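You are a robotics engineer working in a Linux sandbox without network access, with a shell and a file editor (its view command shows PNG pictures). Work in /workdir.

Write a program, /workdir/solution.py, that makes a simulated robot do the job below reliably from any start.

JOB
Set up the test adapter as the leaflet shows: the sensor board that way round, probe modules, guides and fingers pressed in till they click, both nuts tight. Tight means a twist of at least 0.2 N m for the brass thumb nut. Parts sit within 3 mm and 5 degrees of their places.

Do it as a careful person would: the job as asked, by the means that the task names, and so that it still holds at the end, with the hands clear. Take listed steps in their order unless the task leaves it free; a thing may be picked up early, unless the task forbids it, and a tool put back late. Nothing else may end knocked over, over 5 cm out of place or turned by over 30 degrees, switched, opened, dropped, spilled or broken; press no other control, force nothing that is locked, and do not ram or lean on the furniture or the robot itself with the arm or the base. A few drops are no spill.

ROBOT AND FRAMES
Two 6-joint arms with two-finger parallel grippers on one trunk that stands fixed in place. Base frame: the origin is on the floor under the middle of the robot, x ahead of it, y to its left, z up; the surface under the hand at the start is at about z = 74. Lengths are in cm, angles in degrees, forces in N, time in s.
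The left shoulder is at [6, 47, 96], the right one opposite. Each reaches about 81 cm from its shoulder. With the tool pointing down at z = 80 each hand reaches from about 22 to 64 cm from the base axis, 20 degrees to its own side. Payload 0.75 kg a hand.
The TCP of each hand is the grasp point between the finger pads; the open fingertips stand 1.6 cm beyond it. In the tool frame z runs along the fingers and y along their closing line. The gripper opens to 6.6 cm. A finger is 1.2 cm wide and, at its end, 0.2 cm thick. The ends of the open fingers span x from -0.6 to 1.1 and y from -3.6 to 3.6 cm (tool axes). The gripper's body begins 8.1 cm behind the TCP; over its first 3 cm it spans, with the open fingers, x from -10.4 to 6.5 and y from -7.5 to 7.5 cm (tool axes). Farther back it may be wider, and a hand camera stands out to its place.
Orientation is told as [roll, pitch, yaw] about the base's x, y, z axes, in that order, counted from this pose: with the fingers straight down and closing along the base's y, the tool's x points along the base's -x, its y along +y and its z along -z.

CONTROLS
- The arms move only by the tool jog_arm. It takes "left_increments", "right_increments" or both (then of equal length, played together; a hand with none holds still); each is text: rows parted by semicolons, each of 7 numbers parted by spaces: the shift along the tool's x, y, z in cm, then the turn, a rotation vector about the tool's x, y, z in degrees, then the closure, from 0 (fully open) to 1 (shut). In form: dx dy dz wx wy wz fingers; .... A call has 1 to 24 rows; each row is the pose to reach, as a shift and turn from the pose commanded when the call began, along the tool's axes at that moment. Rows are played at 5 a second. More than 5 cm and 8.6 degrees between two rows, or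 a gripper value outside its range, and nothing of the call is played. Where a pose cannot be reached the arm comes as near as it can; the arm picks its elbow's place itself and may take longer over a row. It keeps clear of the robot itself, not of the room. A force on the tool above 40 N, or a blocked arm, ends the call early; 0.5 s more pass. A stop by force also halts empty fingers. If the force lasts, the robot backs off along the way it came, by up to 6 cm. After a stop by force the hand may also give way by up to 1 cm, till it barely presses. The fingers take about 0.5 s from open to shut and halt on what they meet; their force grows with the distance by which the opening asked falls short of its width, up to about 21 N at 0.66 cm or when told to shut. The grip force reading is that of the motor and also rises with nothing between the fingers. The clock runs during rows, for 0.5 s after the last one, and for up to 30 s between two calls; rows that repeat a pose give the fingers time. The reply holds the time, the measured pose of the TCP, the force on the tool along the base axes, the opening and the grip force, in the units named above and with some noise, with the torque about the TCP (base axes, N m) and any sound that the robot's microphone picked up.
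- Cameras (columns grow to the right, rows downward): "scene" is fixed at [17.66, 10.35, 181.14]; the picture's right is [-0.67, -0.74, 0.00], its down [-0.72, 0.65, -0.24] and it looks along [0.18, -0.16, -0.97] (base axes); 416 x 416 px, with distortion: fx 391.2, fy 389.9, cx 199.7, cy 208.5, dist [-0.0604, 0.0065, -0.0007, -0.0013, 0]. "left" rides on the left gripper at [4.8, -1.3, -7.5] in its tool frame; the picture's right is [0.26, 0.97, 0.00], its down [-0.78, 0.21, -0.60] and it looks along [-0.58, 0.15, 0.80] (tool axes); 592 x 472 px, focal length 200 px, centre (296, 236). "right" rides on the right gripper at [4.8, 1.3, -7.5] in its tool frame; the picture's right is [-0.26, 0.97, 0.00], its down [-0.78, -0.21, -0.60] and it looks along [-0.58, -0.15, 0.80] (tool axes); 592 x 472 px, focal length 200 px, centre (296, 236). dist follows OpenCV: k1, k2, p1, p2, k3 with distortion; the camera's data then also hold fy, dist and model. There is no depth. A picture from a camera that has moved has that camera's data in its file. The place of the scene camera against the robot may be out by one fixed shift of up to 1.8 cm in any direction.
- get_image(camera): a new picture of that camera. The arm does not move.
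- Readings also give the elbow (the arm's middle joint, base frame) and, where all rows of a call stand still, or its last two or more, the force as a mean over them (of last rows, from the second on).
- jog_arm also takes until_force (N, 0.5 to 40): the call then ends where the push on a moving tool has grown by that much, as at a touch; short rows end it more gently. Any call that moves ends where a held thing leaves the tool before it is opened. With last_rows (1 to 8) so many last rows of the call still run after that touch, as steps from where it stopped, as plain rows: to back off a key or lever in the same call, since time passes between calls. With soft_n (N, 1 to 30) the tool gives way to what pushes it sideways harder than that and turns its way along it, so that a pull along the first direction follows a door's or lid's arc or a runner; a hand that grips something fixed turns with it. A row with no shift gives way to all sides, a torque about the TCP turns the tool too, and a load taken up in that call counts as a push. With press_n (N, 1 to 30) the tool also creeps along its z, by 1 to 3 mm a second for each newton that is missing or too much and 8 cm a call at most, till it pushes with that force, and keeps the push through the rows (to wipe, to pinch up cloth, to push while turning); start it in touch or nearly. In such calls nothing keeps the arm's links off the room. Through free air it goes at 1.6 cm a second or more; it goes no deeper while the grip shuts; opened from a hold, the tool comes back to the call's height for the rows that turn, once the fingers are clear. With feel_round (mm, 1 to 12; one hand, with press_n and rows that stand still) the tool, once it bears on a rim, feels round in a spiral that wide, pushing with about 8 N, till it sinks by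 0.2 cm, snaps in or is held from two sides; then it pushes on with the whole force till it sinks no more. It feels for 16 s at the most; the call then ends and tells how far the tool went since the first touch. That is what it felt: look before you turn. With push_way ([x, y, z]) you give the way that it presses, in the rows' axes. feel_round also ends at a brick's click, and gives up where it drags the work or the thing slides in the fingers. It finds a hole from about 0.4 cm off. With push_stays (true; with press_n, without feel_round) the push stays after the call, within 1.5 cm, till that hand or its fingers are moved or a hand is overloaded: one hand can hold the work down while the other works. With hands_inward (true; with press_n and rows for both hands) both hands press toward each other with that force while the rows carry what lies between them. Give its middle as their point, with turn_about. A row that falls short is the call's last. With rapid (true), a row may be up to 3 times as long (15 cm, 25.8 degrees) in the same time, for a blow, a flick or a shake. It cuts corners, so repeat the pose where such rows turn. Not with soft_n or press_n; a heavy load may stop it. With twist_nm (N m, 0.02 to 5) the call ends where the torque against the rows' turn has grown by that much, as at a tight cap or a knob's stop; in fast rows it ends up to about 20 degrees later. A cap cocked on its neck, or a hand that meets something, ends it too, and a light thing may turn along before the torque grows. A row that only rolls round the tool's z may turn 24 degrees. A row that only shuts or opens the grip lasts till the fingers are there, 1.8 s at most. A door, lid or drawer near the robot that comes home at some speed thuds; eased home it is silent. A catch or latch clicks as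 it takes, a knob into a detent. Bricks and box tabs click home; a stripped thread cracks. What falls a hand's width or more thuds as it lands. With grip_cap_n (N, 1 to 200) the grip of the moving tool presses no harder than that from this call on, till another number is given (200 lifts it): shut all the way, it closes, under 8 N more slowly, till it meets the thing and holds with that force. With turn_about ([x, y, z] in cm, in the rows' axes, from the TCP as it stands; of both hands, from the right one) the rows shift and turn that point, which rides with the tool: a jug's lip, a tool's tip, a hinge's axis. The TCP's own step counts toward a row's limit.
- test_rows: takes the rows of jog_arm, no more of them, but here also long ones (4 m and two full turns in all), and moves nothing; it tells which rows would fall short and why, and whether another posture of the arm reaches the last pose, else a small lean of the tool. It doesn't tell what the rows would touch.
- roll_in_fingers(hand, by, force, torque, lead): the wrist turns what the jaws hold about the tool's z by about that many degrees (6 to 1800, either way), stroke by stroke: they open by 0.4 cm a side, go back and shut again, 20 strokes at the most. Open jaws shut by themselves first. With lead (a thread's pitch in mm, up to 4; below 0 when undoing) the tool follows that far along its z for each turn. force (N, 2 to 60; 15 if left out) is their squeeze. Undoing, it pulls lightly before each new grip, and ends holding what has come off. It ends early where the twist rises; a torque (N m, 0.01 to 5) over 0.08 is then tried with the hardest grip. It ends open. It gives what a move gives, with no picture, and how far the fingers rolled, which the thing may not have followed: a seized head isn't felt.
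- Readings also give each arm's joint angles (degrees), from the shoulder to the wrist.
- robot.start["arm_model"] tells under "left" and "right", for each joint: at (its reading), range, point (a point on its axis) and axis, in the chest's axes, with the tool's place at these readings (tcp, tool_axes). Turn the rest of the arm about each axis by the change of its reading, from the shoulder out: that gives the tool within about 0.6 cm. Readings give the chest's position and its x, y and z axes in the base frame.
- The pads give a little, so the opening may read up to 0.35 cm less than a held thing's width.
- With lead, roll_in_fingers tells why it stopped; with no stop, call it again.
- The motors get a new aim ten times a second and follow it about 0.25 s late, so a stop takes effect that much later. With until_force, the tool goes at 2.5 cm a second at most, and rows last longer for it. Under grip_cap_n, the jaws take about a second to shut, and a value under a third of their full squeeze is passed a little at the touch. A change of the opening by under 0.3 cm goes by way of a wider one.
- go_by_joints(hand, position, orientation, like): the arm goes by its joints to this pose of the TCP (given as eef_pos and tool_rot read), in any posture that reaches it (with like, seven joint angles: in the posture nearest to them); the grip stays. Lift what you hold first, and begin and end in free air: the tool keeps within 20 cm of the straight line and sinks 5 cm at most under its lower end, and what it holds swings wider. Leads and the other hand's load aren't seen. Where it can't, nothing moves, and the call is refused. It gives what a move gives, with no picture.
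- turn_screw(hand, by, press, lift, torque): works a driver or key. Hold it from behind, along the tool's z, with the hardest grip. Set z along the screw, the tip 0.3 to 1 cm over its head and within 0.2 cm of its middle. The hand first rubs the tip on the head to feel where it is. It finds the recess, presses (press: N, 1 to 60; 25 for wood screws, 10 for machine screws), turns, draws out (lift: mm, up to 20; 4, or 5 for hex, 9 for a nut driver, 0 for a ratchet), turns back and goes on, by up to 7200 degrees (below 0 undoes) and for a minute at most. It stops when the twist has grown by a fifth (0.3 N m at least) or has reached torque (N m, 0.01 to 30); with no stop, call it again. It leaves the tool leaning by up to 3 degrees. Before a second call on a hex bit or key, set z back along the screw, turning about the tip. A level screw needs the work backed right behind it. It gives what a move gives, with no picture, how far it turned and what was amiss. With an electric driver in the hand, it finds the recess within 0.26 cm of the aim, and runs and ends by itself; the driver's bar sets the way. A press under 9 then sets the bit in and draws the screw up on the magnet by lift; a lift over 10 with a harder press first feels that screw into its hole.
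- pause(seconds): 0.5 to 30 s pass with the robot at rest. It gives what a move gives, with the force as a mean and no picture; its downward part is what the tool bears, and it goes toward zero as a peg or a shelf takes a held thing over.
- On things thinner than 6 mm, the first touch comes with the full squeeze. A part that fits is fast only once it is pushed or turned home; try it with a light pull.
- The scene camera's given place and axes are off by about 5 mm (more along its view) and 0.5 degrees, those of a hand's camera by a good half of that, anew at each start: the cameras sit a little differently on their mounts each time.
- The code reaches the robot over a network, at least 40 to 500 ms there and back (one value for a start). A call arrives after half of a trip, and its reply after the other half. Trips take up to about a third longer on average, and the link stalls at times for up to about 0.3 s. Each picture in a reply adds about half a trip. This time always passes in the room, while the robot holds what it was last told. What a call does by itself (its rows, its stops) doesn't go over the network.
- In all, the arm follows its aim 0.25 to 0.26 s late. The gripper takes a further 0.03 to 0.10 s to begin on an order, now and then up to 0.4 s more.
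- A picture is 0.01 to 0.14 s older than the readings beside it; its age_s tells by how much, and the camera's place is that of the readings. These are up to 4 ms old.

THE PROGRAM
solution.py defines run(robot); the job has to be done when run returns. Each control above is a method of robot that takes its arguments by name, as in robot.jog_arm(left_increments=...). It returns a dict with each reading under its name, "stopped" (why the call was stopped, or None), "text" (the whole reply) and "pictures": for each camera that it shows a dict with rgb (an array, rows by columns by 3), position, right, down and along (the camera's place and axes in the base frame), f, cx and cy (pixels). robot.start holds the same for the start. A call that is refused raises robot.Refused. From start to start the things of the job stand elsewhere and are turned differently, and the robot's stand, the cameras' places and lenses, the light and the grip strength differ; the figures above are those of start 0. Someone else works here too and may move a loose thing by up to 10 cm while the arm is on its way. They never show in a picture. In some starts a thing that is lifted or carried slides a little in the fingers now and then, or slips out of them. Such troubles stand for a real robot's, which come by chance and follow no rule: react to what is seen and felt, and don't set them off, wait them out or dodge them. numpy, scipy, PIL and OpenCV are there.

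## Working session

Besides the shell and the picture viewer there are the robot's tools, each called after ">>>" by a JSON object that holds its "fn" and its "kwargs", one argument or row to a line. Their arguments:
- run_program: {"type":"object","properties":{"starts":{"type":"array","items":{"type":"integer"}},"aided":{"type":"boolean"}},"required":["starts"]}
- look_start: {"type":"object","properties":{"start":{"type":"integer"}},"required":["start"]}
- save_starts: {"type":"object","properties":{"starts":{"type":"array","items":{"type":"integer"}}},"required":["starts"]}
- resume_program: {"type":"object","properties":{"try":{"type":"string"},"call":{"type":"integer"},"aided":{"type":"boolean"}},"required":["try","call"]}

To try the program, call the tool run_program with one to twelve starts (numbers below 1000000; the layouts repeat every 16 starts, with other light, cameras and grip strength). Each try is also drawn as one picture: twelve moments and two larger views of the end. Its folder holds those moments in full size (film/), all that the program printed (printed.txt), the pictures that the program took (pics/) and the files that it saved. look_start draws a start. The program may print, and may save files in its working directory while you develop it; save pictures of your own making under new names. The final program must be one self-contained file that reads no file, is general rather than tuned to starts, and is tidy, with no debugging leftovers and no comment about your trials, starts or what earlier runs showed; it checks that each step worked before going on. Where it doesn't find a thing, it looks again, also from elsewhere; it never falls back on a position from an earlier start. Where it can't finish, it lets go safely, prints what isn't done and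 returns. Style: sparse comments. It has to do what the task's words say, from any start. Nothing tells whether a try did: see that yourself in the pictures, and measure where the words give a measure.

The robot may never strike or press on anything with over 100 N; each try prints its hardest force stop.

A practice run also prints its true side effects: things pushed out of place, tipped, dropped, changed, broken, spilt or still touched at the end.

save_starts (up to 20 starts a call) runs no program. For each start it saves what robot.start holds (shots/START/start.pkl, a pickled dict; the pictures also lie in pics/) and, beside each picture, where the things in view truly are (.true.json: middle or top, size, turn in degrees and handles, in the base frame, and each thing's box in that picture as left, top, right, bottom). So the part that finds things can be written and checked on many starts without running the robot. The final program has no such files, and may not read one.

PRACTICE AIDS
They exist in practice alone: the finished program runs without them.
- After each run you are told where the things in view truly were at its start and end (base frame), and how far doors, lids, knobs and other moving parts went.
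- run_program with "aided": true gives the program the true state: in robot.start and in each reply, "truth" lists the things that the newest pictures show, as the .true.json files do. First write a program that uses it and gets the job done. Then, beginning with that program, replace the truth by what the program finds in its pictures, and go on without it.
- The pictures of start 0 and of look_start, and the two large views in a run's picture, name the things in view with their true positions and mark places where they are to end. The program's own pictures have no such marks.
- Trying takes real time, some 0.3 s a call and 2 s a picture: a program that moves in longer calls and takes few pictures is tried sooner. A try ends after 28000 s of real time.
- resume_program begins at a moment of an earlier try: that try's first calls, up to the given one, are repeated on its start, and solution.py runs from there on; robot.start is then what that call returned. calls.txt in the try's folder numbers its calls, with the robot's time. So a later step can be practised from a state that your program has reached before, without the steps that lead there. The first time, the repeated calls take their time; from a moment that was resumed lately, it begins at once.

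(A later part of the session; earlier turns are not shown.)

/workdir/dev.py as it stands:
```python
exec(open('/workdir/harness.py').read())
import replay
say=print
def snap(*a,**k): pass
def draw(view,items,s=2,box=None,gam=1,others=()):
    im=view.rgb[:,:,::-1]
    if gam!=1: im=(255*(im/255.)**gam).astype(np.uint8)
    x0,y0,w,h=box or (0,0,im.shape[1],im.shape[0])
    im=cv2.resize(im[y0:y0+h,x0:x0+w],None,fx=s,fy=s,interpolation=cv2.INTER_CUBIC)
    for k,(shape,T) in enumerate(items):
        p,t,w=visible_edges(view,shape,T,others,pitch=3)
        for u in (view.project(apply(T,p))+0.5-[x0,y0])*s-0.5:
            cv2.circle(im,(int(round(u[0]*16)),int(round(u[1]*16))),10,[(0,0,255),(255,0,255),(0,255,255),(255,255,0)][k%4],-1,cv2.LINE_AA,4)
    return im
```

```bash
cd /workdir; cat sm.sh sec.sh ed.py; cat spotlib.py t73.py; ls runs | tail -30; grep -n "carrier" runs/062_start433/out.txt | head -80 | cut -c1-200
```

```text
#!/bin/bash
# sm.sh RUN : one line per seat, with halts
for d in runs/$1*; do echo "#### $d"; python3 - $d/out.txt <<'P'
import sys,re
cur=None;out=[]
for l in open(sys.argv[1]):
    l=re.sub(r'\s+',' ',l)
    if l.startswith('====='):
        m=re.match(r'===== (.*) \[.*attempt (\d+) call (\d+)',l); n=''.join(w[:3] for w in m.group(1).split()[:2])
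        out.append('| %s@%s%s'%(n,m.group(3),'' if m.group(2)=='0' else '(retry)'))
    elif l.startswith('land'): out.append('.')
    elif l.startswith(' loosen'): out.append('LOOSE')
    elif l.startswith('level'): out.append('l')
    elif l.startswith('press'): out.append('P')
    elif 'staged' in l: out.append('S')
    elif l.startswith('salvage'): out.append('SALV')
    elif l.startswith('DROP'): out.append('DROP')
    elif l.startswith('HALT') and 'purpose' in l: pass
    elif l.startswith('HALT'): out.append('<'+l[5:].strip()+'>')
    elif '<<' in l:
        for w in ('pop','thud','40 N','out of reach','crack','blocked'):
            if w in l: out.append('!'+w)
    elif l.startswith(('STOPPED','END','REFUSED')): out.append(l)
print(' '.join(out).replace(' .','.'))
P
done
#!/bin/bash
# sec.sh run from_regex [nlines] : filtered log from first match
tr -s ' ' < /workdir/runs/$1/out.txt | grep -v "^ base\|^cpu\|^ open\|^ host" | awk -v p="$2" '$0~p{f=1} f' | head -${3:-60} | cut -c1-${4:-150}
def sub(f,a,b):
    f='/workdir/src/'+[x for x in __import__('os').listdir('/workdir/src') if x.startswith(f)][0]
    s=open(f).read(); assert s.count(a)==1,(f,s.count(a),a); open(f,'w').write(s.replace(a,b))
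def cut(f,a,b,new=''):
    f='/workdir/src/'+[x for x in __import__('os').listdir('/workdir/src') if x.startswith(f)][0]
    s=open(f).read(); assert s.count(a)==1,(f,s.count(a),a); i=s.index(a); j=s.index(b,i+1) if b else len(s); open(f,'w').write(s[:i]+new+s[j:])
exec(open('/workdir/dev.py').read())
_say=print
def dbg(*a): pass
def truth(*a): pass
_L={}
def case(run,k,tag):
    """job from a checkpoint, arm and view of snap k"""
    if run not in _L: _L.clear(); _L[run]=replay.readlog(run)
    L=_L[run]; job,seats=load(None,run,tag)
    im=cv2.resize(cv2.imread(glob.glob('/workdir/runs/%s/s/%03d_*'%(run,k))[0]),None,fx=.5,fy=.5,interpolation=cv2.INTER_AREA)[::4,::4,::-1].astype(int)
    n=min((n for n,x in enumerate(L) if x[0]=='get_image' and x[1]['camera']!='scene'),key=lambda n:np.abs(L[n][2]['pictures'][L[n][1]['camera']]['rgb'][::4,::4,:3]-im).mean())
    r=next(L[m][2] for m in range(n,0,-1) if 'right_width' in L[m][2])
    for a in job.arms: a.take(r)
    arm=job.arms[L[n][1]['camera']=='right']
    v=job.scene; v.light=cv2.GaussianBlur((v.rgb.astype(np.float32) / 255) ** 2.2, (0, 0), 0.6)
    job.things=[t for t in job.things if t.kind is not LEAFLET or t.pose[2,2]<.95]
    return job,seats,arm,arm.view_of(L[n][2]['pictures'][arm.side])
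def snap(*a): pass
exec(open('/workdir/spotlib.py').read())
def dbg(*a):
    if a and a[0]=='  cand' and V: print(*a)
V=len(sys.argv)>1
run='061_start415'
for k in (105,106,107,108,109,110,111,112,114,115,122,123):
    job,seats,arm,v=case(run,k,'s10'); th=job.every(BOARD)[0]; th.astray=True
    eye=v.pose[:3,3]; d=unit(v.pose[:3,2]+0.25*arm.pose[:3,2]); at=eye+d*(74-eye[2])/d[2]
    area=(at[:2],(14,14)); t0=time.time()
    merit,rest,pose=job.spot(arm,v,th.kind,th.kind.rests,job.supports(th.kind,area))
    print(k,'%.2f'%merit,rest and (pose[:3,3],'%.0f %.0f'%(yaw_of(pose),lean_of(pose))),'%.1fs'%(time.time()-t0))
060_start328
060_start329
060_start330
060_start331
060_start333
061_start322
061_start330
061_start412
061_start413
061_start414
061_start415
061_start416
061_start417
061_start418
061_start419
061_start420
061_start421
062_start430
062_start431
062_start432
062_start433
062_start434
062_start435
062_start436
062_start437
062_start438
062_start439
062_start440
062_start441
tmp
23:scene carrier ['0.96', '0.75', '0.66', '0.64', '0.62']
37:  cand carrier 0 [ 76.46 -15.5   75.2 ] yaw 91 score 0.56 share 0.31 n 23
64:  cand carrier 0 [42.74 26.38 75.2 ] yaw 22 score 0.88 share 0.83 n 159
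65:  cand carrier 0 [33.02 32.02 75.2 ] yaw 100 score 0.61 share 0.17 n 17
66:  cand carrier 0 [45.32 18.16 75.2 ] yaw 19 score 0.60 share 0.50 n 63
73:  cand carrier 0 [42.74 26.38 75.2 ] yaw 22 score 0.88 share 0.83 n 159
74:  cand carrier 0 [33.02 32.02 75.2 ] yaw 100 score 0.61 share 0.17 n 17
75:  cand carrier 0 [45.32 18.16 75.2 ] yaw 19 score 0.60 share 0.50 n 63
77:found carrier [42.97 25.82 75.27] 18.3
264:===== carrier [0.  0.  1.8] attempt 0 call 135
265:plan carrier direct 2.82 ('left', 0, 39)
267:sight carrier share 0.75 n 154 tint 0.94 [ 0.06  0.01 -0.07  0.01 -0.02 -0.56] #67
272:DROP carrier at [58.68 -4.95 87.  ]
274:===== carrier [0.  0.  1.8] attempt 1 call 150
314:HALT the carrier does not sit right
315:===== carrier [0.  0.  1.8] attempt 2 call 200
316:plan carrier direct 0.94 ('right', 0, 27)
318:sight carrier share 0.72 n 161 tint 0.79 [ 0.08 -0.03 -0.4  -3.65  3.6  -1.24] #76
324:DROP carrier at [58.56 -4.84 83.78]
326:===== carrier [0.  0.  1.8] attempt 3 call 216
345:HALT the carrier is not on its seat
346:===== carrier [0.  0.  1.8] attempt 4 call 234
348:  cand carrier 0 [71.23  0.83 74.  ] yaw 12 score 0.73 share 0.61 n 50
349:  cand carrier 0 [69.85  0.47 75.2 ] yaw 10 score 0.71 share 0.55 n 60
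350:  cand carrier 0 [63.34 -1.15 76.2 ] yaw 112 score 0.63 share 0.30 n 34
351:  cand carrier 0 [57.76 -8.65 76.2 ] yaw 16 score 0.62 share 0.53 n 116
352:  cand carrier 0 [65.68  7.07 76.2 ] yaw 147 score 0.58 share 0.38 n 23
353:  cand carrier 0 [52.06  0.65 76.2 ] yaw 86 score 0.58 share 0.13 n 21
354:  cand carrier 0 [72.43 -9.43 74.  ] yaw 0 score 0.57 share 0.69 n 22
357:  cand carrier 0 [72.93 -0.14 78.24] yaw 127 score 0.71 share 0.52 n 31
358:  cand carrier 0 [74.49  0.7  76.2 ] yaw 115 score 0.68 share 0.65 n 24
359:  cand carrier 0 [74.37  1.3  74.  ] yaw 158 score 0.66 share 0.60 n 24
360:  cand carrier 0 [74.67  0.16 75.2 ] yaw 50 score 0.65 share 0.41 n 17
363:  cand carrier 0 [62.32  1.79 76.2 ] yaw 8 score 0.61 share 0.55 n 82
364:  cand carrier 0 [56.38 -6.85 76.2 ] yaw 2 score 0.58 share 0.43 n 94
365:  cand carrier 0 [53.98  7.55 76.2 ] yaw 106 score 0.57 share 0.20 n 18
366:  cand carrier 0 [ 60.84 -17.65  78.24] yaw 50 score 0.52 share 0.18 n 26
367:  cand carrier 0 [41.11  8.99 74.  ] yaw 61 score 0.51 share 0.00 n 0
368:  cand carrier 0 [54.85  8.45 74.  ] yaw 107 score 0.51 share 0.26 n 13
369:  cand carrier 0 [40.63  7.25 75.2 ] yaw 72 score 0.51 share 0.08 n 11
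372:  cand carrier 0 [64.38  3.9  78.24] yaw 98 score 0.66 share 0.38 n 26
373:  cand carrier 0 [64.38 -0.12 76.2 ] yaw 11 score 0.62 share 0.50 n 71
376:  cand carrier 0 [72.67 -1.91 74.  ] yaw 154 score 0.66 share 0.60 n 27
377:  cand carrier 0 [72.43 -1.25 75.2 ] yaw 158 score 0.64 share 0.63 n 10
378:  cand carrier 0 [ 73.33 -11.15  74.  ] yaw 62 score 0.63 share 0.21 n 13
379:  cand carrier 0 [65.92 -0.99 76.2 ] yaw 174 score 0.60 share 0.37 n 6
380:  cand carrier 0 [ 67.02 -17.93  78.24] yaw 13 score 0.57 share 0.38 n 49
381:  cand carrier 0 [56.68 -3.21 76.2 ] yaw 1 score 0.56 share 0.60 n 74
382:  cand carrier 0 [53.23 -5.27 74.  ] yaw 11 score 0.53 share 0.58 n 39
385:  cand carrier 0 [76.87  3.32 78.24] yaw 105 score 0.71 share 0.55 n 25
386:  cand carrier 0 [78.43  3.98 76.2 ] yaw 107 score 0.70 share 0.50 n 20
387:  cand carrier 0 [78.25  5.24 75.23] yaw 107 score 0.69 share 0.70 n 19
388:  cand carrier 0 [78.25  5.42 75.2 ] yaw 107 score 0.68 share 0.73 n 19
389:  cand carrier 0 [78.55  2.84 74.  ] yaw 135 score 0.68 share 0.77 n 7
392:  cand carrier 0 [64.72  1.29 76.2 ] yaw 8 score 0.72 share 0.50 n 78
393:  cand carrier 0 [67.39  3.15 74.  ] yaw 8 score 0.71 share 0.55 n 66
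394:  cand carrier 0 [72.43 -8.67 75.2 ] yaw 13 score 0.71 share 0.64 n 57
395:  cand carrier 0 [72.97 -7.17 74.  ] yaw 9 score 0.70 share 0.78 n 42
396:  cand carrier 0 [72.25 10.35 75.2 ] yaw 90 score 0.68 share 0.46 n 20
397:  cand carrier 0 [66.22 -8.91 76.2 ] yaw 7 score 0.64 share 0.51 n 88
398:  cand carrier 0 [64.12 13.65 76.2 ] yaw 95 score 0.62 share 0.44 n 33
401:  cand carrier 0 [76.02 -7.55 74.  ] yaw 28 score 0.72 share 0.32 n 5
402:  cand carrier 0 [71.88 -7.13 76.27] yaw 13 score 0.71 share 0.58 n 68
403:  cand carrier 0 [71.7  -6.83 75.36] yaw 6 score 0.71 share 0.69 n 72
404:  cand carrier 0 [71.88 -7.13 76.2 ] yaw 13 score 0.71 share 0.58 n 68
405:  cand carrier 0 [71.88 -6.65 75.2 ] yaw 6 score 0.70 share 0.69 n 72
408:  cand carrier 0 [56.63 -4.45 76.2 ] yaw 1 score 0.75 share 0.47 n 108
409:  cand carrier 0 [75.83 -2.23 75.2 ] yaw 92 score 0.71 share 0.69 n 21
410:  cand carrier 0 [69.65 -6.37 74.  ] yaw -1 score 1.04 share 0.75 n 69
411:  cand carrier 0 [78.71  6.53 75.2 ] yaw 114 score 0.69 share 0.38 n 8
412:  cand carrier 0 [79.73  6.65 74.  ] yaw 113 score 0.68 share 0.62 n 8
413:  cand carrier 0 [66.05  7.85 75.2 ] yaw 62 score 0.68 share 0.33 n 12
414:  cand carrier 0 [ 64.13 -11.65  76.2 ] yaw 56 score 0.68 share 0.12 n 25
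416:plan carrier direct inf
417:HALT no grip gets at the carrier
418:===== carrier [0.  0.  1.8] attempt 5 call 263
420:  cand carrier 0 [76.75 -7.46 74.  ] yaw 153 score 0.70 share 0.55 n 16
421:  cand carrier 0 [76.75 -7.94 75.2 ] yaw 146 score 0.70 share 0.45 n 19
422:  cand carrier 0 [77.53  3.52 75.2 ] yaw 140 score 0.70 share 0.56 n 15
423:  cand carrier 0 [79.99  6.28 74.  ] yaw 138 score 0.69 share 0.00 n 0
```

```bash
cd /workdir; cat src/d_parts.py src/e_plan.py
```

```text
# ----------------------------------------------------------------- the parts
# Each frame has x across the thing, y along it to the left, and z = 0 at the face it rests on.

STUD, STUD_TOP = 9.5, 8.4
SHORT, PLATE, TALL, BRIDGE = 1.8, 0.8, 3.0, 1.0


def base_shape():
    shape = Shape().box((0, 0), (8.97, 22.92), -2.2, 0, foot=0, sides=0.4)
    for k in range(6):
        shape.rect((0, (2.5 - k) * 1.9), (2.01, 1.23), 0, 0.7)
    for i in (-1, 1):
        shape.drum((0, i * STUD), 0.395, 0, 6.5, top=0, foot=0.5).drum((0, i * STUD), 0.36, 6.5, STUD_TOP, foot=0)
        shape.box((0, i * 12.57), (2.38, 2.2), -2.2, -1.7, foot=0, sides=0)
    return shape


def module_shape():
    shape = Shape().box((0, 0), (2.59, 1.49), 0, 1.39, top=0.5).box((0, 0), (1.8, 1.0), -0.67, 0, top=0)
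    return shape.solid((0, 0), (1.6, 0.6), 1.39, 2.5)


def guide_shape():
    shape = Shape().solid((0, 0), (3.2, 1.2), 0, 1.06).solid((0, 0), (3.2, 0.46), 0, 1.6)
    shape.box((0, 0), (2.0, 0.6), -0.6, 0, top=0)
    outline = [(-0.6, 0), (-0.6, 1.06), (-0.23, 1.6), (0.23, 1.6), (0.6, 1.06), (0.6, 0)]
    for k, (y, z) in enumerate(outline):
        shape.line((-1.6, y, z), (1.6, y, z), 1.0 if z < 0.5 else 0.6)
        for x in (-1.6, 1.6):
            shape.line((x, y, z), (x, *outline[k - 1]))
    return shape


def sleeve_shape(height):
    return Shape().drum((0, 0), 0.88, 0, height).ring((0, 0), 0.455, height, 0.6)


def nut_shape():
    shape = Shape().drum((0, 0), 1.25, 0.4, 1.4).drum((0, 0), 0.75, 0, 0.4, top=0, sides=0.4, foot=0.4)
    return shape.ring((0, 0), 0.42, 1.4, 0.6).ring((0, 0), 0.42, 0, 0.6)


def carrier_shape():
    shape = Shape().box((0, 0), (5.57, 21.6), 0, PLATE, foot=0.6).rect((0, 0), (3.08, 11.58), PLATE)
    shape.boxes.clear()
    for i in (-1, 1):
        shape.solid((0, i * 8.28), (5.6, 5.04), 0, PLATE).solid((i * 2.17, 0), (1.26, 12.0), 0, PLATE)
        shape.rect((0, i * 6.83), (2.05, 0.7), PLATE).ring((0, i * STUD), 0.46, PLATE)
        shape.line((i * 2.81, -6.1, 1.25), (i * 2.81, 6.1, 1.25), 0.4).solid((i * 2.6, 0), (0.4, 12.3), PLATE, 1.2)
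    return shape


def board_shape():
    shape = Shape().box((0, 0), (4.6, 12.4), 0, 0.16, foot=0.3, sides=0)
    return shape.box((0, 0), (2.39, 3.0), 0.16, 1.56, foot=0.6).box((0, -5.42), (3.17, 0.79), 0.16, 1.16)


def bridge_shape():
    shape = Shape().box((0, 0), (3.6, 21.6), 0, BRIDGE, foot=0.6)
    for y, radius in ((-STUD, 0.43), (-4.2, 0.32), (0, 0.32), (4.2, 0.32), (STUD, 0.43)):
        shape.ring((0, y), radius, BRIDGE)
    return shape


def pin_shape(length):
    shape = Shape().drum((0, 0), 0.78, 0, 1.4, foot=0.7).drum((0, 0), 0.28, 0.55 - length, 0, top=0, foot=0)
    return shape.drum((0, 0), 0.1, -length, 0.55 - length, top=0, sides=2.0, foot=1.0, flare=0.18)


def tray_shape():
    return Shape().box((0, 0), (9.97, 17.95), 0, 1.2, foot=0.6)


def block_shape():
    return Shape().box((0, 0), (5.0, 12.0), 0, 4.2, foot=0.6)


def rack_shape():
    shape = Shape().solid((0, 0), (1.2, 9), 0, 0.9)
    return shape.solid((0, -4.5), (23, 1.2), 0, 0.9).solid((0, 4.5), (23, 1.2), 0, 0.9)


def leaflet_shape():
    shape = Shape().solid((0.35, 0), (0.7, 42), 0, 29.7)
    outline = (0, -21, 0), (0, 21, 0), (0, 21, 29.7), (0, -21, 29.7)
    for k in range(4):
        shape.line(outline[k], outline[k - 1])
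    return shape


# ------------------------------------------------------------ grips and room

PAD = np.array([0.5, 0.0, 1.3])
TIP_CORNERS = np.array([(-0.6, 0.0, 1.66), (1.1, 0.0, 1.66)])
HEELS, TRUNK = np.array([(-11.5, 0.0, -13.7), (0.0, 0.0, -HAND)]), 20.5


def hull(points):
    return np.asarray(points), np.unique(ConvexHull(points).equations.round(5), axis=0)


FINGER = [hull(np.vstack([corners((-0.6, 1.1), (0, 0.22), (1.66,)), corners((-2.8, 2.5), (0.4, 2.95), (-4.3, -5.9))])),
          hull(SLIDE)]
BODY = [hull(corners(*span)) for span in (
    ((-2.3, 2.1), (-7.6, 7.6), (-9.9, -7.3)), ((2.0, 6.6), (0.1, 2.9), (-9.4, -6.8)),
    ((-4.0, 3.2), (-3.4, 3.4), (-23.0, -9.8)), ((-11.5, -4.0), (-2.5, 2.5), (-13.7, -9.3)))]


def skin(shape):
    """Points on the edges and faces of a shape's solids."""
    if not hasattr(shape, 'skin'):
        points = []
        for low, high in shape.boxes:
            for axis in range(3):
                for step in (0.2, 0.7):
                    spans = [np.linspace(a, b, int((b - a) / step) + 2) if (k == axis) == (step < 0.5) else (a, b)
                             for k, (a, b) in enumerate(zip(low, high))]
                    points.append(corners(*spans))
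        for x, y, z0, z1, r in shape.drums:
            turn = np.linspace(0, 2 * np.pi, int(r * 20) + 4)
            points += [np.c_[x + r * np.cos(turn), y + r * np.sin(turn), np.full(len(turn), z)]
                       for z in np.linspace(z0, z1, int((z1 - z0) / 0.35) + 2)]
        shape.skin = np.vstack(points)
    return shape.skin


def distance_to(shape, points):
    nearest = np.full(len(points), np.inf)
    for low, high in shape.boxes:
        nearest = np.minimum(nearest, np.maximum(low - points, points - high).max(1))
    for x, y, z0, z1, r in shape.drums:
        aside = np.hypot(points[:, 0] - x, points[:, 1] - y) - r
        nearest = np.minimum(nearest, np.max([aside, z0 - points[:, 2], points[:, 2] - z1], 0))
    return nearest


class Room:
    """The solids of some things and the table, to keep the hand clear of."""

    def __init__(self, placed):
        self.placed = placed
        self.points = np.vstack([np.zeros((1, 3))] + [apply(T, skin(shape)) for shape, T in placed])

    def clearance(self, side, T, width):
        """How far the fingers and the hand's body are from the nearest solid."""
        local = apply(inv(T), self.points)
        local = local[(np.abs(local[:, 1]) < 10) & (np.abs(local[:, 0] + 2.5) < 11.5) & (local[:, 2] < 4)]
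        near = local[(np.abs(local[:, 0]) < 4) & (local[:, 2] > -9)]
        near[:, 1] = np.abs(near[:, 1]) - width / 2
        back = local[local[:, 2] < -4] * [1, -1 if side == 'left' else 1, 1]
        fingers, body = (min([3.0] + [(points @ faces[:, :3].T + faces[:, 3]).max(1).min() for _, faces in hulls
                                      if len(points)]) for points, hulls in ((near, FINGER), (back, BODY)))
        tips = apply(T, np.vstack([on_finger(FINGER[0][0], width, sign) for sign in (-1, 1)]))
        for shape, pose in self.placed:
            if norm(pose[:2, 3] - T[:2, 3]) < 16:
                fingers = min(fingers, distance_to(shape, apply(inv(pose), tips)).min())
        mirrored = np.vstack([points for points, _ in BODY]) * [1, -1 if side == 'left' else 1, 1]
        return min(fingers, tips[:, 2].min() - TABLE), min(body, apply(T, mirrored)[:, 2].min() - TABLE)

    def distance(self, shape, T):
        """How far a shape at that pose is from the nearest solid."""
        near = self.points[np.abs(self.points - T[:3, 3]).max(1) < np.abs(skin(shape)).max() * 1.5 + 5]
        return min(5.0, distance_to(shape, apply(inv(T), near)).min()) if len(near) else 5.0


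class Grip:
    """A way to hold a thing: the tool's pose in the thing's frame, and the width between the pads.

    A canted grip leans across the fingers too, to reach farther; level is the same grip without that.
    In a rough grip the thing may turn any way.
    """

    def __init__(self, point, floor, heading, tilt, width, cost, back=0.0, cant=0):
        R = rot(rz(heading)[:, 0] * cant) @ leaning(heading, tilt)
        place = point - (R @ PAD + back * rz(heading)[:, 0])[:2]
        self.pose = frame(np.r_[place, floor - abs(cant) / 55 - (TIP_CORNERS @ R.T)[:, 2].min()], R)
        self.tilt, self.width, self.cant = tilt, width, cant
        dbg(setattr(self, 'heading', heading))
        self.cost, self.cornered, self.rough = cost + (tilt / 45) ** 4 + abs(cant) / 8, heading % 90 != 0, False
        self.level = Grip(point, floor, heading, tilt, width, cost, back) if cant else self


def grips(floor, heading, width, cost=0.0, point=(0.0, 0.0), back=0.0, tilts=range(15, 56, 4), cant=0):
    """Grips at all tilts; floor is the height of the fingers' lowest corner."""
    return [Grip(np.array(point), floor, heading, tilt, width, cost, back, cant) for tilt in tilts]


def rough_grips(shape, rest):
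    """Grips from all sides and at all heights, on a thing that lies in that way."""
    points, found = apply(rest.pose, skin(shape)), []
    for floor in np.arange(0.15, max(points[:, 2].max() - 1.0, 0.2), 1.3):
        for heading in range(0, 360, 12):
            width = 2 * np.abs(points[points[:, 2] > floor] @ rz(heading)[:, 1]).max()
            for cant in (0, -14, 14) if width < OPEN - 1 else ():
                raised = floor + abs(cant) * (1 + width / 2) / 55
                found += grips(raised, heading, width, floor, tilts=range(7, 64, 8), cant=cant)
    for grip in found:
        grip.pose, grip.rough, grip.level = inv(rest.pose) @ grip.pose, True, grip
    return found


def strain(arm, T):
    """How awkward a pose is for the arm; endless where it is out of reach."""
    if not 20 < norm(wrist_of(arm.side, T)) < 62.5 or np.hypot(*apply(T, HEELS)[:, :2].T).min() < TRUNK:
        return np.inf
    q = arm.joints(T)
    margin = np.minimum(q - LIMITS[:, 0], LIMITS[:, 1] - q).min()
    if margin < 0:
        return np.inf
    return (max(0, 40 - q[2]) / 10) ** 2 + (max(0, 20 - abs(q[4])) / 10) ** 2 + max(0, 1 - margin / 5) \
        + (q[3] / 130) ** 2 + (q[5] / 170) ** 2


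def tightness(fingers, body):
    if fingers < -0.1 or body < 0.3:
        return np.inf
    return 4 * max(0, 0.3 - fingers) + 15 * max(0, -fingers) + 2 * max(0, 1.2 - body) ** 2


def stance(arm, turns, pose, grip, room, spare, rise, bound=np.inf, pivot=0.0):
    """The cheapest tool pose for this grip on a thing at that pose, with its cost; the thing may pivot that much."""
    poses = [pose @ turn @ grip.pose for turn in turns]
    best = bound, None
    for cost, T in sorted(((strain(arm, T), T) for T in poses), key=lambda option: option[0]):
        if cost >= best[0]:
            break
        cost = max(cost, strain(arm, shifted(T, rise * UP)))
        cost += min(2.0, strain(arm, T @ frame(PAD, ry(pivot)) @ frame(-PAD))) if pivot else 0
        cost += tightness(*room.clearance(arm.side, T, grip.width + spare)) if cost < best[0] else 0
        best = (cost, T) if cost < best[0] else best
    return best if best[1] is not None else (np.inf, None)


# --------------------------------------------------------- kinds and their seats

class Rest:
    """A way for a thing to lie; pose leads from a level frame on its support to the thing's own."""

    def __init__(self, pose, spots, grips, span, steady=True):
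        self.pose, self.spots, self.grips, self.span, self.steady = pose, spots, grips, span, steady


class Kind:
    """A sort of part: its shape, the turns that leave it the same, and the ways it can lie, upright first."""

    def __init__(self, name, shape, spots, grips=(), turns=(0, 180), steady=True):
        self.name, self.shape, self.turns = name, shape, [frame(turn=rz(angle)) for angle in turns]
        self.round, self.foot = len(turns) > 2, -skin(shape)[:, 2].min()
        span = 0 if self.round else 360 // len(turns)
        self.rests = [Rest(frame(self.foot * UP), [(colour, points + self.foot * UP, weight)
                                                   for colour, points, weight in spots], grips, span, steady)]

    def fallen(self, colour, size, turns, details=None):
        """Adds the ways to lie after a fall, for a body of that size; details colour the other solids."""
        self.paint = list(zip((colour,) + (details or 2 * (colour,)), solids(self.shape)))
        for turn in turns:
            middle = turn @ (0, 0, size[2] / 2)
            pose = frame(np.r_[-middle[:2], -(skin(self.shape) @ turn.T)[:, 2].min()], turn)
            extent, height = np.abs(turn @ size), middle[2] + pose[2, 3]
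            inverted, own = turn[2, 2] < -0.5, []
            for heading in (0, 90, 180, 270):
                endwise = abs(rz(heading)[:, 1] @ turn[:, 2]) > 0.5
                width = np.ptp(skin(self.shape)[:, 2]) if endwise else np.abs(rz(heading)[:, 1]) @ extent
                if not (endwise and self.round):
                    own += grips(max(0.12, height - 0.8), heading, width, 2.0 * endwise,
                                 tilts=range(-15, 35, 12) if endwise else range(-50, 56, 7))
            for grip in own:
                grip.pose = inv(pose) @ grip.pose
            self.rests.append(Rest(pose, blob(colour, extent[:2], height), own,
                                   0 if inverted and self.round else 180 if inverted else 360, not inverted))
        return self


class Thing:
    """A part; astray tells that it isn't where pose says; fumbles and searches count the ones that failed."""

    def __init__(self, kind, pose, holder=None):
        self.kind, self.pose, self.holder, self.rest = kind, pose, holder, kind.rests[0]
        self.astray, self.done, self.fumbles, self.searches = False, False, 0, 0


def blob(colour, size, z):
    """The coloured spots of a small part."""
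    around = rim((0, 0), np.add(size, 1.7), z)
    return [(colour, patch((0, 0), np.multiply(size, 0.85), z), 2.0), (colour, around, -1.0), ('mat', around, 0.5)]


def slab(colour, size, z, inner=None):
    """The coloured spots of a large part."""
    inner = patch((0, 0), size, z, (3, 10)) if inner is None else inner
    return [(colour, inner, 2.0), ('mat', rim((0, 0), np.add(size, 2.2), z / 2, 24), 1.5),
            ('mat', rim((0, 0), np.subtract(size, 1.3), z, 24), -1.0)]


ROUND = range(-180, 180, 12)
ON_SIDE, ON_END, INVERTED = rx(90), ry(90), rx(180)
POCKETS = corners((-2.9, 2.9), (7.2, 2.4, -2.4, -7.2), (1.2,))
STANDS = corners((0,), (4.5, 0, -4.5), (4.2,))
CONNECTOR, HALF_TURN = patch((0, -5.4), (3, 0), 1, (3, 1)), frame(turn=rz(180))

LEAFLET = Kind('leaflet', leaflet_shape(), [
    ('white', patch((2.5, 0), (3, 40), 0, (3, 16)), 2.0), ('mat', patch((-1.2, 0), (0, 40), 0, (1, 16)), 1.5),
    ('mat', corners((1.0,), (-24, -23, 23, 24), (0,)), 0.7)], turns=(0,))
BASE = Kind('base', base_shape(), [('grey', patch((0, 0), (9, 23), 0, (4, 10)), 2.0),
                                   ('mat', rim((0, 0), np.array([11.5, 25.5]), -1, 24), 1.5)])
TRAY = Kind('tray', tray_shape(), slab('black', (10, 18), 1.2, np.vstack([
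    patch((0, 0), (0, 18), 1.2, (1, 8)), patch((0, 0), (10, 14.4), 1.2, (4, 3))])))
STAND = Kind('finger stand', block_shape(),
             slab('black', (5.8, 12.8), 4.0, corners((-1.8, 1.8), range(-5, 6, 2), (3.6,)))
             + [('black', STANDS + 1.3 * UP, -0.4)])
RACK = Kind('plate rack', rack_shape(), [
    ('black', corners((-4.6, -3.6, 3.8, 4.8), (-4.8, -4.2, 4.2, 4.8), (0.9,)), 2.0),
    ('black', corners((-4.6, -3.6, 3.8, 4.8), (-5.7, -3.3, 3.3, 5.7), (0.9,)), -1.0)])
CARRIER = Kind('carrier', carrier_shape(), slab('white', (5.6, 21.6), PLATE, np.vstack([
    corners((-1.9, 0, 1.9), (-10, -8.3, -6.6, 6.6, 8.3, 10), (PLATE,)),
    corners((-2.2, 2.2), range(-4, 5, 2), (PLATE,))]))
    + [('white', patch((0, 0), (0, 10), 0.4, (1, 5)), -0.7)],
    grips(0.1, 0, 5.04, point=(0, 8.28)) + grips(0.1, 0, 5.04, point=(0, -8.28)))
BOARD = Kind('sensor board', board_shape(), [
    ('green', corners((-1.5, 0, 1.5), (-3.7, -2.5, 2.3, 3.8, 5.3), (0.16,)), 2.0),
    ('green', rim((0, 0), np.array([6.2, 14]), 0), -1.0), ('white', patch((0, 0), (2, 2.6), 1.5, (2, 2)), 0.5),
    ('blue', CONNECTOR, 1.0)],
    sum((grips(0.4, heading + half, width, cost) for half in (0, 180)
         for heading, width, cost in ((0, 3.0, 0), (90, 2.4, 0), (38.6, 3.84, 0.5), (-38.6, 3.84, 0.5))), []), (0,))
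BAR = Kind('bar', bridge_shape(), slab('brown', (3.6, 21.6), BRIDGE),
           sum((grips(0.1, 90, 3.6, 0.3 * s, (0, -s)) for s in (0, 2, 3, 4, 6)), [])
           + sum((grips(0.1, 90, 3.7, tilts=range(-15, 46, 10), cant=cant)
                  for cant in (0, -7, 7, -13, 13, -19, 19)), []))
MODULE_GRIPS = grips(1.6, 0, 0.6, back=-0.1) + grips(1.6, 90, 1.6, 2.5, back=-0.2) \
    + grips(1.6, 64, 1.7, 1.5, back=-0.2) + grips(1.6, -64, 1.7, 1.5, back=-0.2)
RED, BLUE, YELLOW = (Kind(colour + ' probe module', module_shape(), blob(colour, (2.6, 1.5), 0.7), MODULE_GRIPS)
                     .fallen(colour, (2.6, 1.5, 1.4), (ON_SIDE, ON_END, INVERTED), ('black', None))
                     for colour in ('red', 'blue', 'yellow'))
GUIDE = Kind('guide', guide_shape(), blob('black', (3.2, 1.2), 0.7), grips(0.15, 0, 1.2) + grips(0.2, 90, 3.2)
             + grips(0.15, 69.6, 3.39, 0.5) + grips(0.15, -69.6, 3.39, 0.5)) \
    .fallen('black', (3.2, 1.2, 1.2), (ON_SIDE, ON_END))
SHORT_SLEEVE = Kind('short sleeve', sleeve_shape(SHORT), blob('black', (1.7, 1.7), 0.9), grips(0.4, 0, 1.76),
                    ROUND).fallen('black', (1.76, 1.76, SHORT), (ON_SIDE,))
TALL_SLEEVE = Kind('tall sleeve', sleeve_shape(TALL), [
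    ('grey', rim((0, 0), np.full(2, 1.1), TALL, 8), 2.0), ('grey', rim((0, 0), np.full(2, 3.4), TALL), -1.0),
    ('mat', rim((0, 0), np.full(2, 4.4), 1.5), 0.5)], grips(1.3, 0, 1.76), ROUND) \
    .fallen('grey', (1.76, 1.76, TALL), (ON_SIDE,))
NUT = Kind('nut', nut_shape(), blob('yellow', (2.3, 2.3), 0.9), grips(0.3, 0, 2.5), ROUND) \
    .fallen('yellow', (2.5, 2.5, 1.4), (ON_SIDE, INVERTED))
WHITE_PIN, ORANGE_PIN = (
    Kind(name + ' finger', pin_shape(length), blob(colour, (1.5, 1.5), 0.9), grips(0.25, 0, 1.6), ROUND, False)
    .fallen(colour, (1.6, 1.6, 1.4), (ON_SIDE, INVERTED))
    for name, colour, length in (('white', 'grey', 3.8), ('orange', 'orange', 2.4)))


class Seat:
    """A part's place on the base plate.

    The part may first touch at entry above it, is led down by reach from there, and is in its hole once it
    has sunk by depth. The fingers need room down to release above the seat. Host is the part that has the
    hole. The hand aims by beyond past the hole's middle, and still pushes with keep while the fingers open.
    """

    def __init__(self, kind, y, z, way, entry, reach, depth, release=0.0, host=None, beyond=0.0, keep=3.5):
        self.kind, self.pose, self.way, self.host = kind, frame((0, y, z)), way, host
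        self.entry, self.reach, self.depth, self.release = entry, reach, depth, release
        self.beyond, self.keep, self.thing, self.filled, self.strokes = beyond, keep, None, False, []


def leaflet_steps():
    deck, top = SHORT + PLATE, SHORT + PLATE + TALL + BRIDGE
    return [
        [Seat(kind, (2.5 - k) * 1.9, 0, 'click', 0.7, 0.1, 0.22, beyond=0.13, keep=-1.5)
         for k, kind in enumerate((RED, BLUE, YELLOW, YELLOW, RED, BLUE))],
        [Seat(SHORT_SLEEVE, y, 0, 'slip_on', STUD_TOP, 0.6, 0.35, 0.1) for y in (-STUD, STUD)],
        [Seat(CARRIER, 0, SHORT, 'span', STUD_TOP - SHORT, 0.5, 0.3, 0.3)],
        [Seat(GUIDE, y, deck, 'click', 0.6, 0.1, 0.22, host=CARRIER) for y in (-6.83, 6.83)],
        [Seat(BOARD, 0, deck, 'slip_on', 1.15, 0.6, 0.35, host=CARRIER)],
        [Seat(TALL_SLEEVE, y, deck, 'slip_on', STUD_TOP - deck, 0.6, 0.35, 0.1) for y in (-STUD, STUD)],
        [Seat(BAR, 0, top - BRIDGE, 'span', STUD_TOP - top + BRIDGE, 0.5, 0.3, 0.3)],
        [Seat(NUT, y, top, 'slip_on', STUD_TOP - top, 0.6, 0.3, 0.8) for y in (-STUD, STUD)],
        [Seat(kind, y, top, 'click', kind.foot, 0.6, 0.4, host=BAR)
         for kind, y in ((WHITE_PIN, 4.2), (ORANGE_PIN, 0), (WHITE_PIN, -4.2))]]
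```

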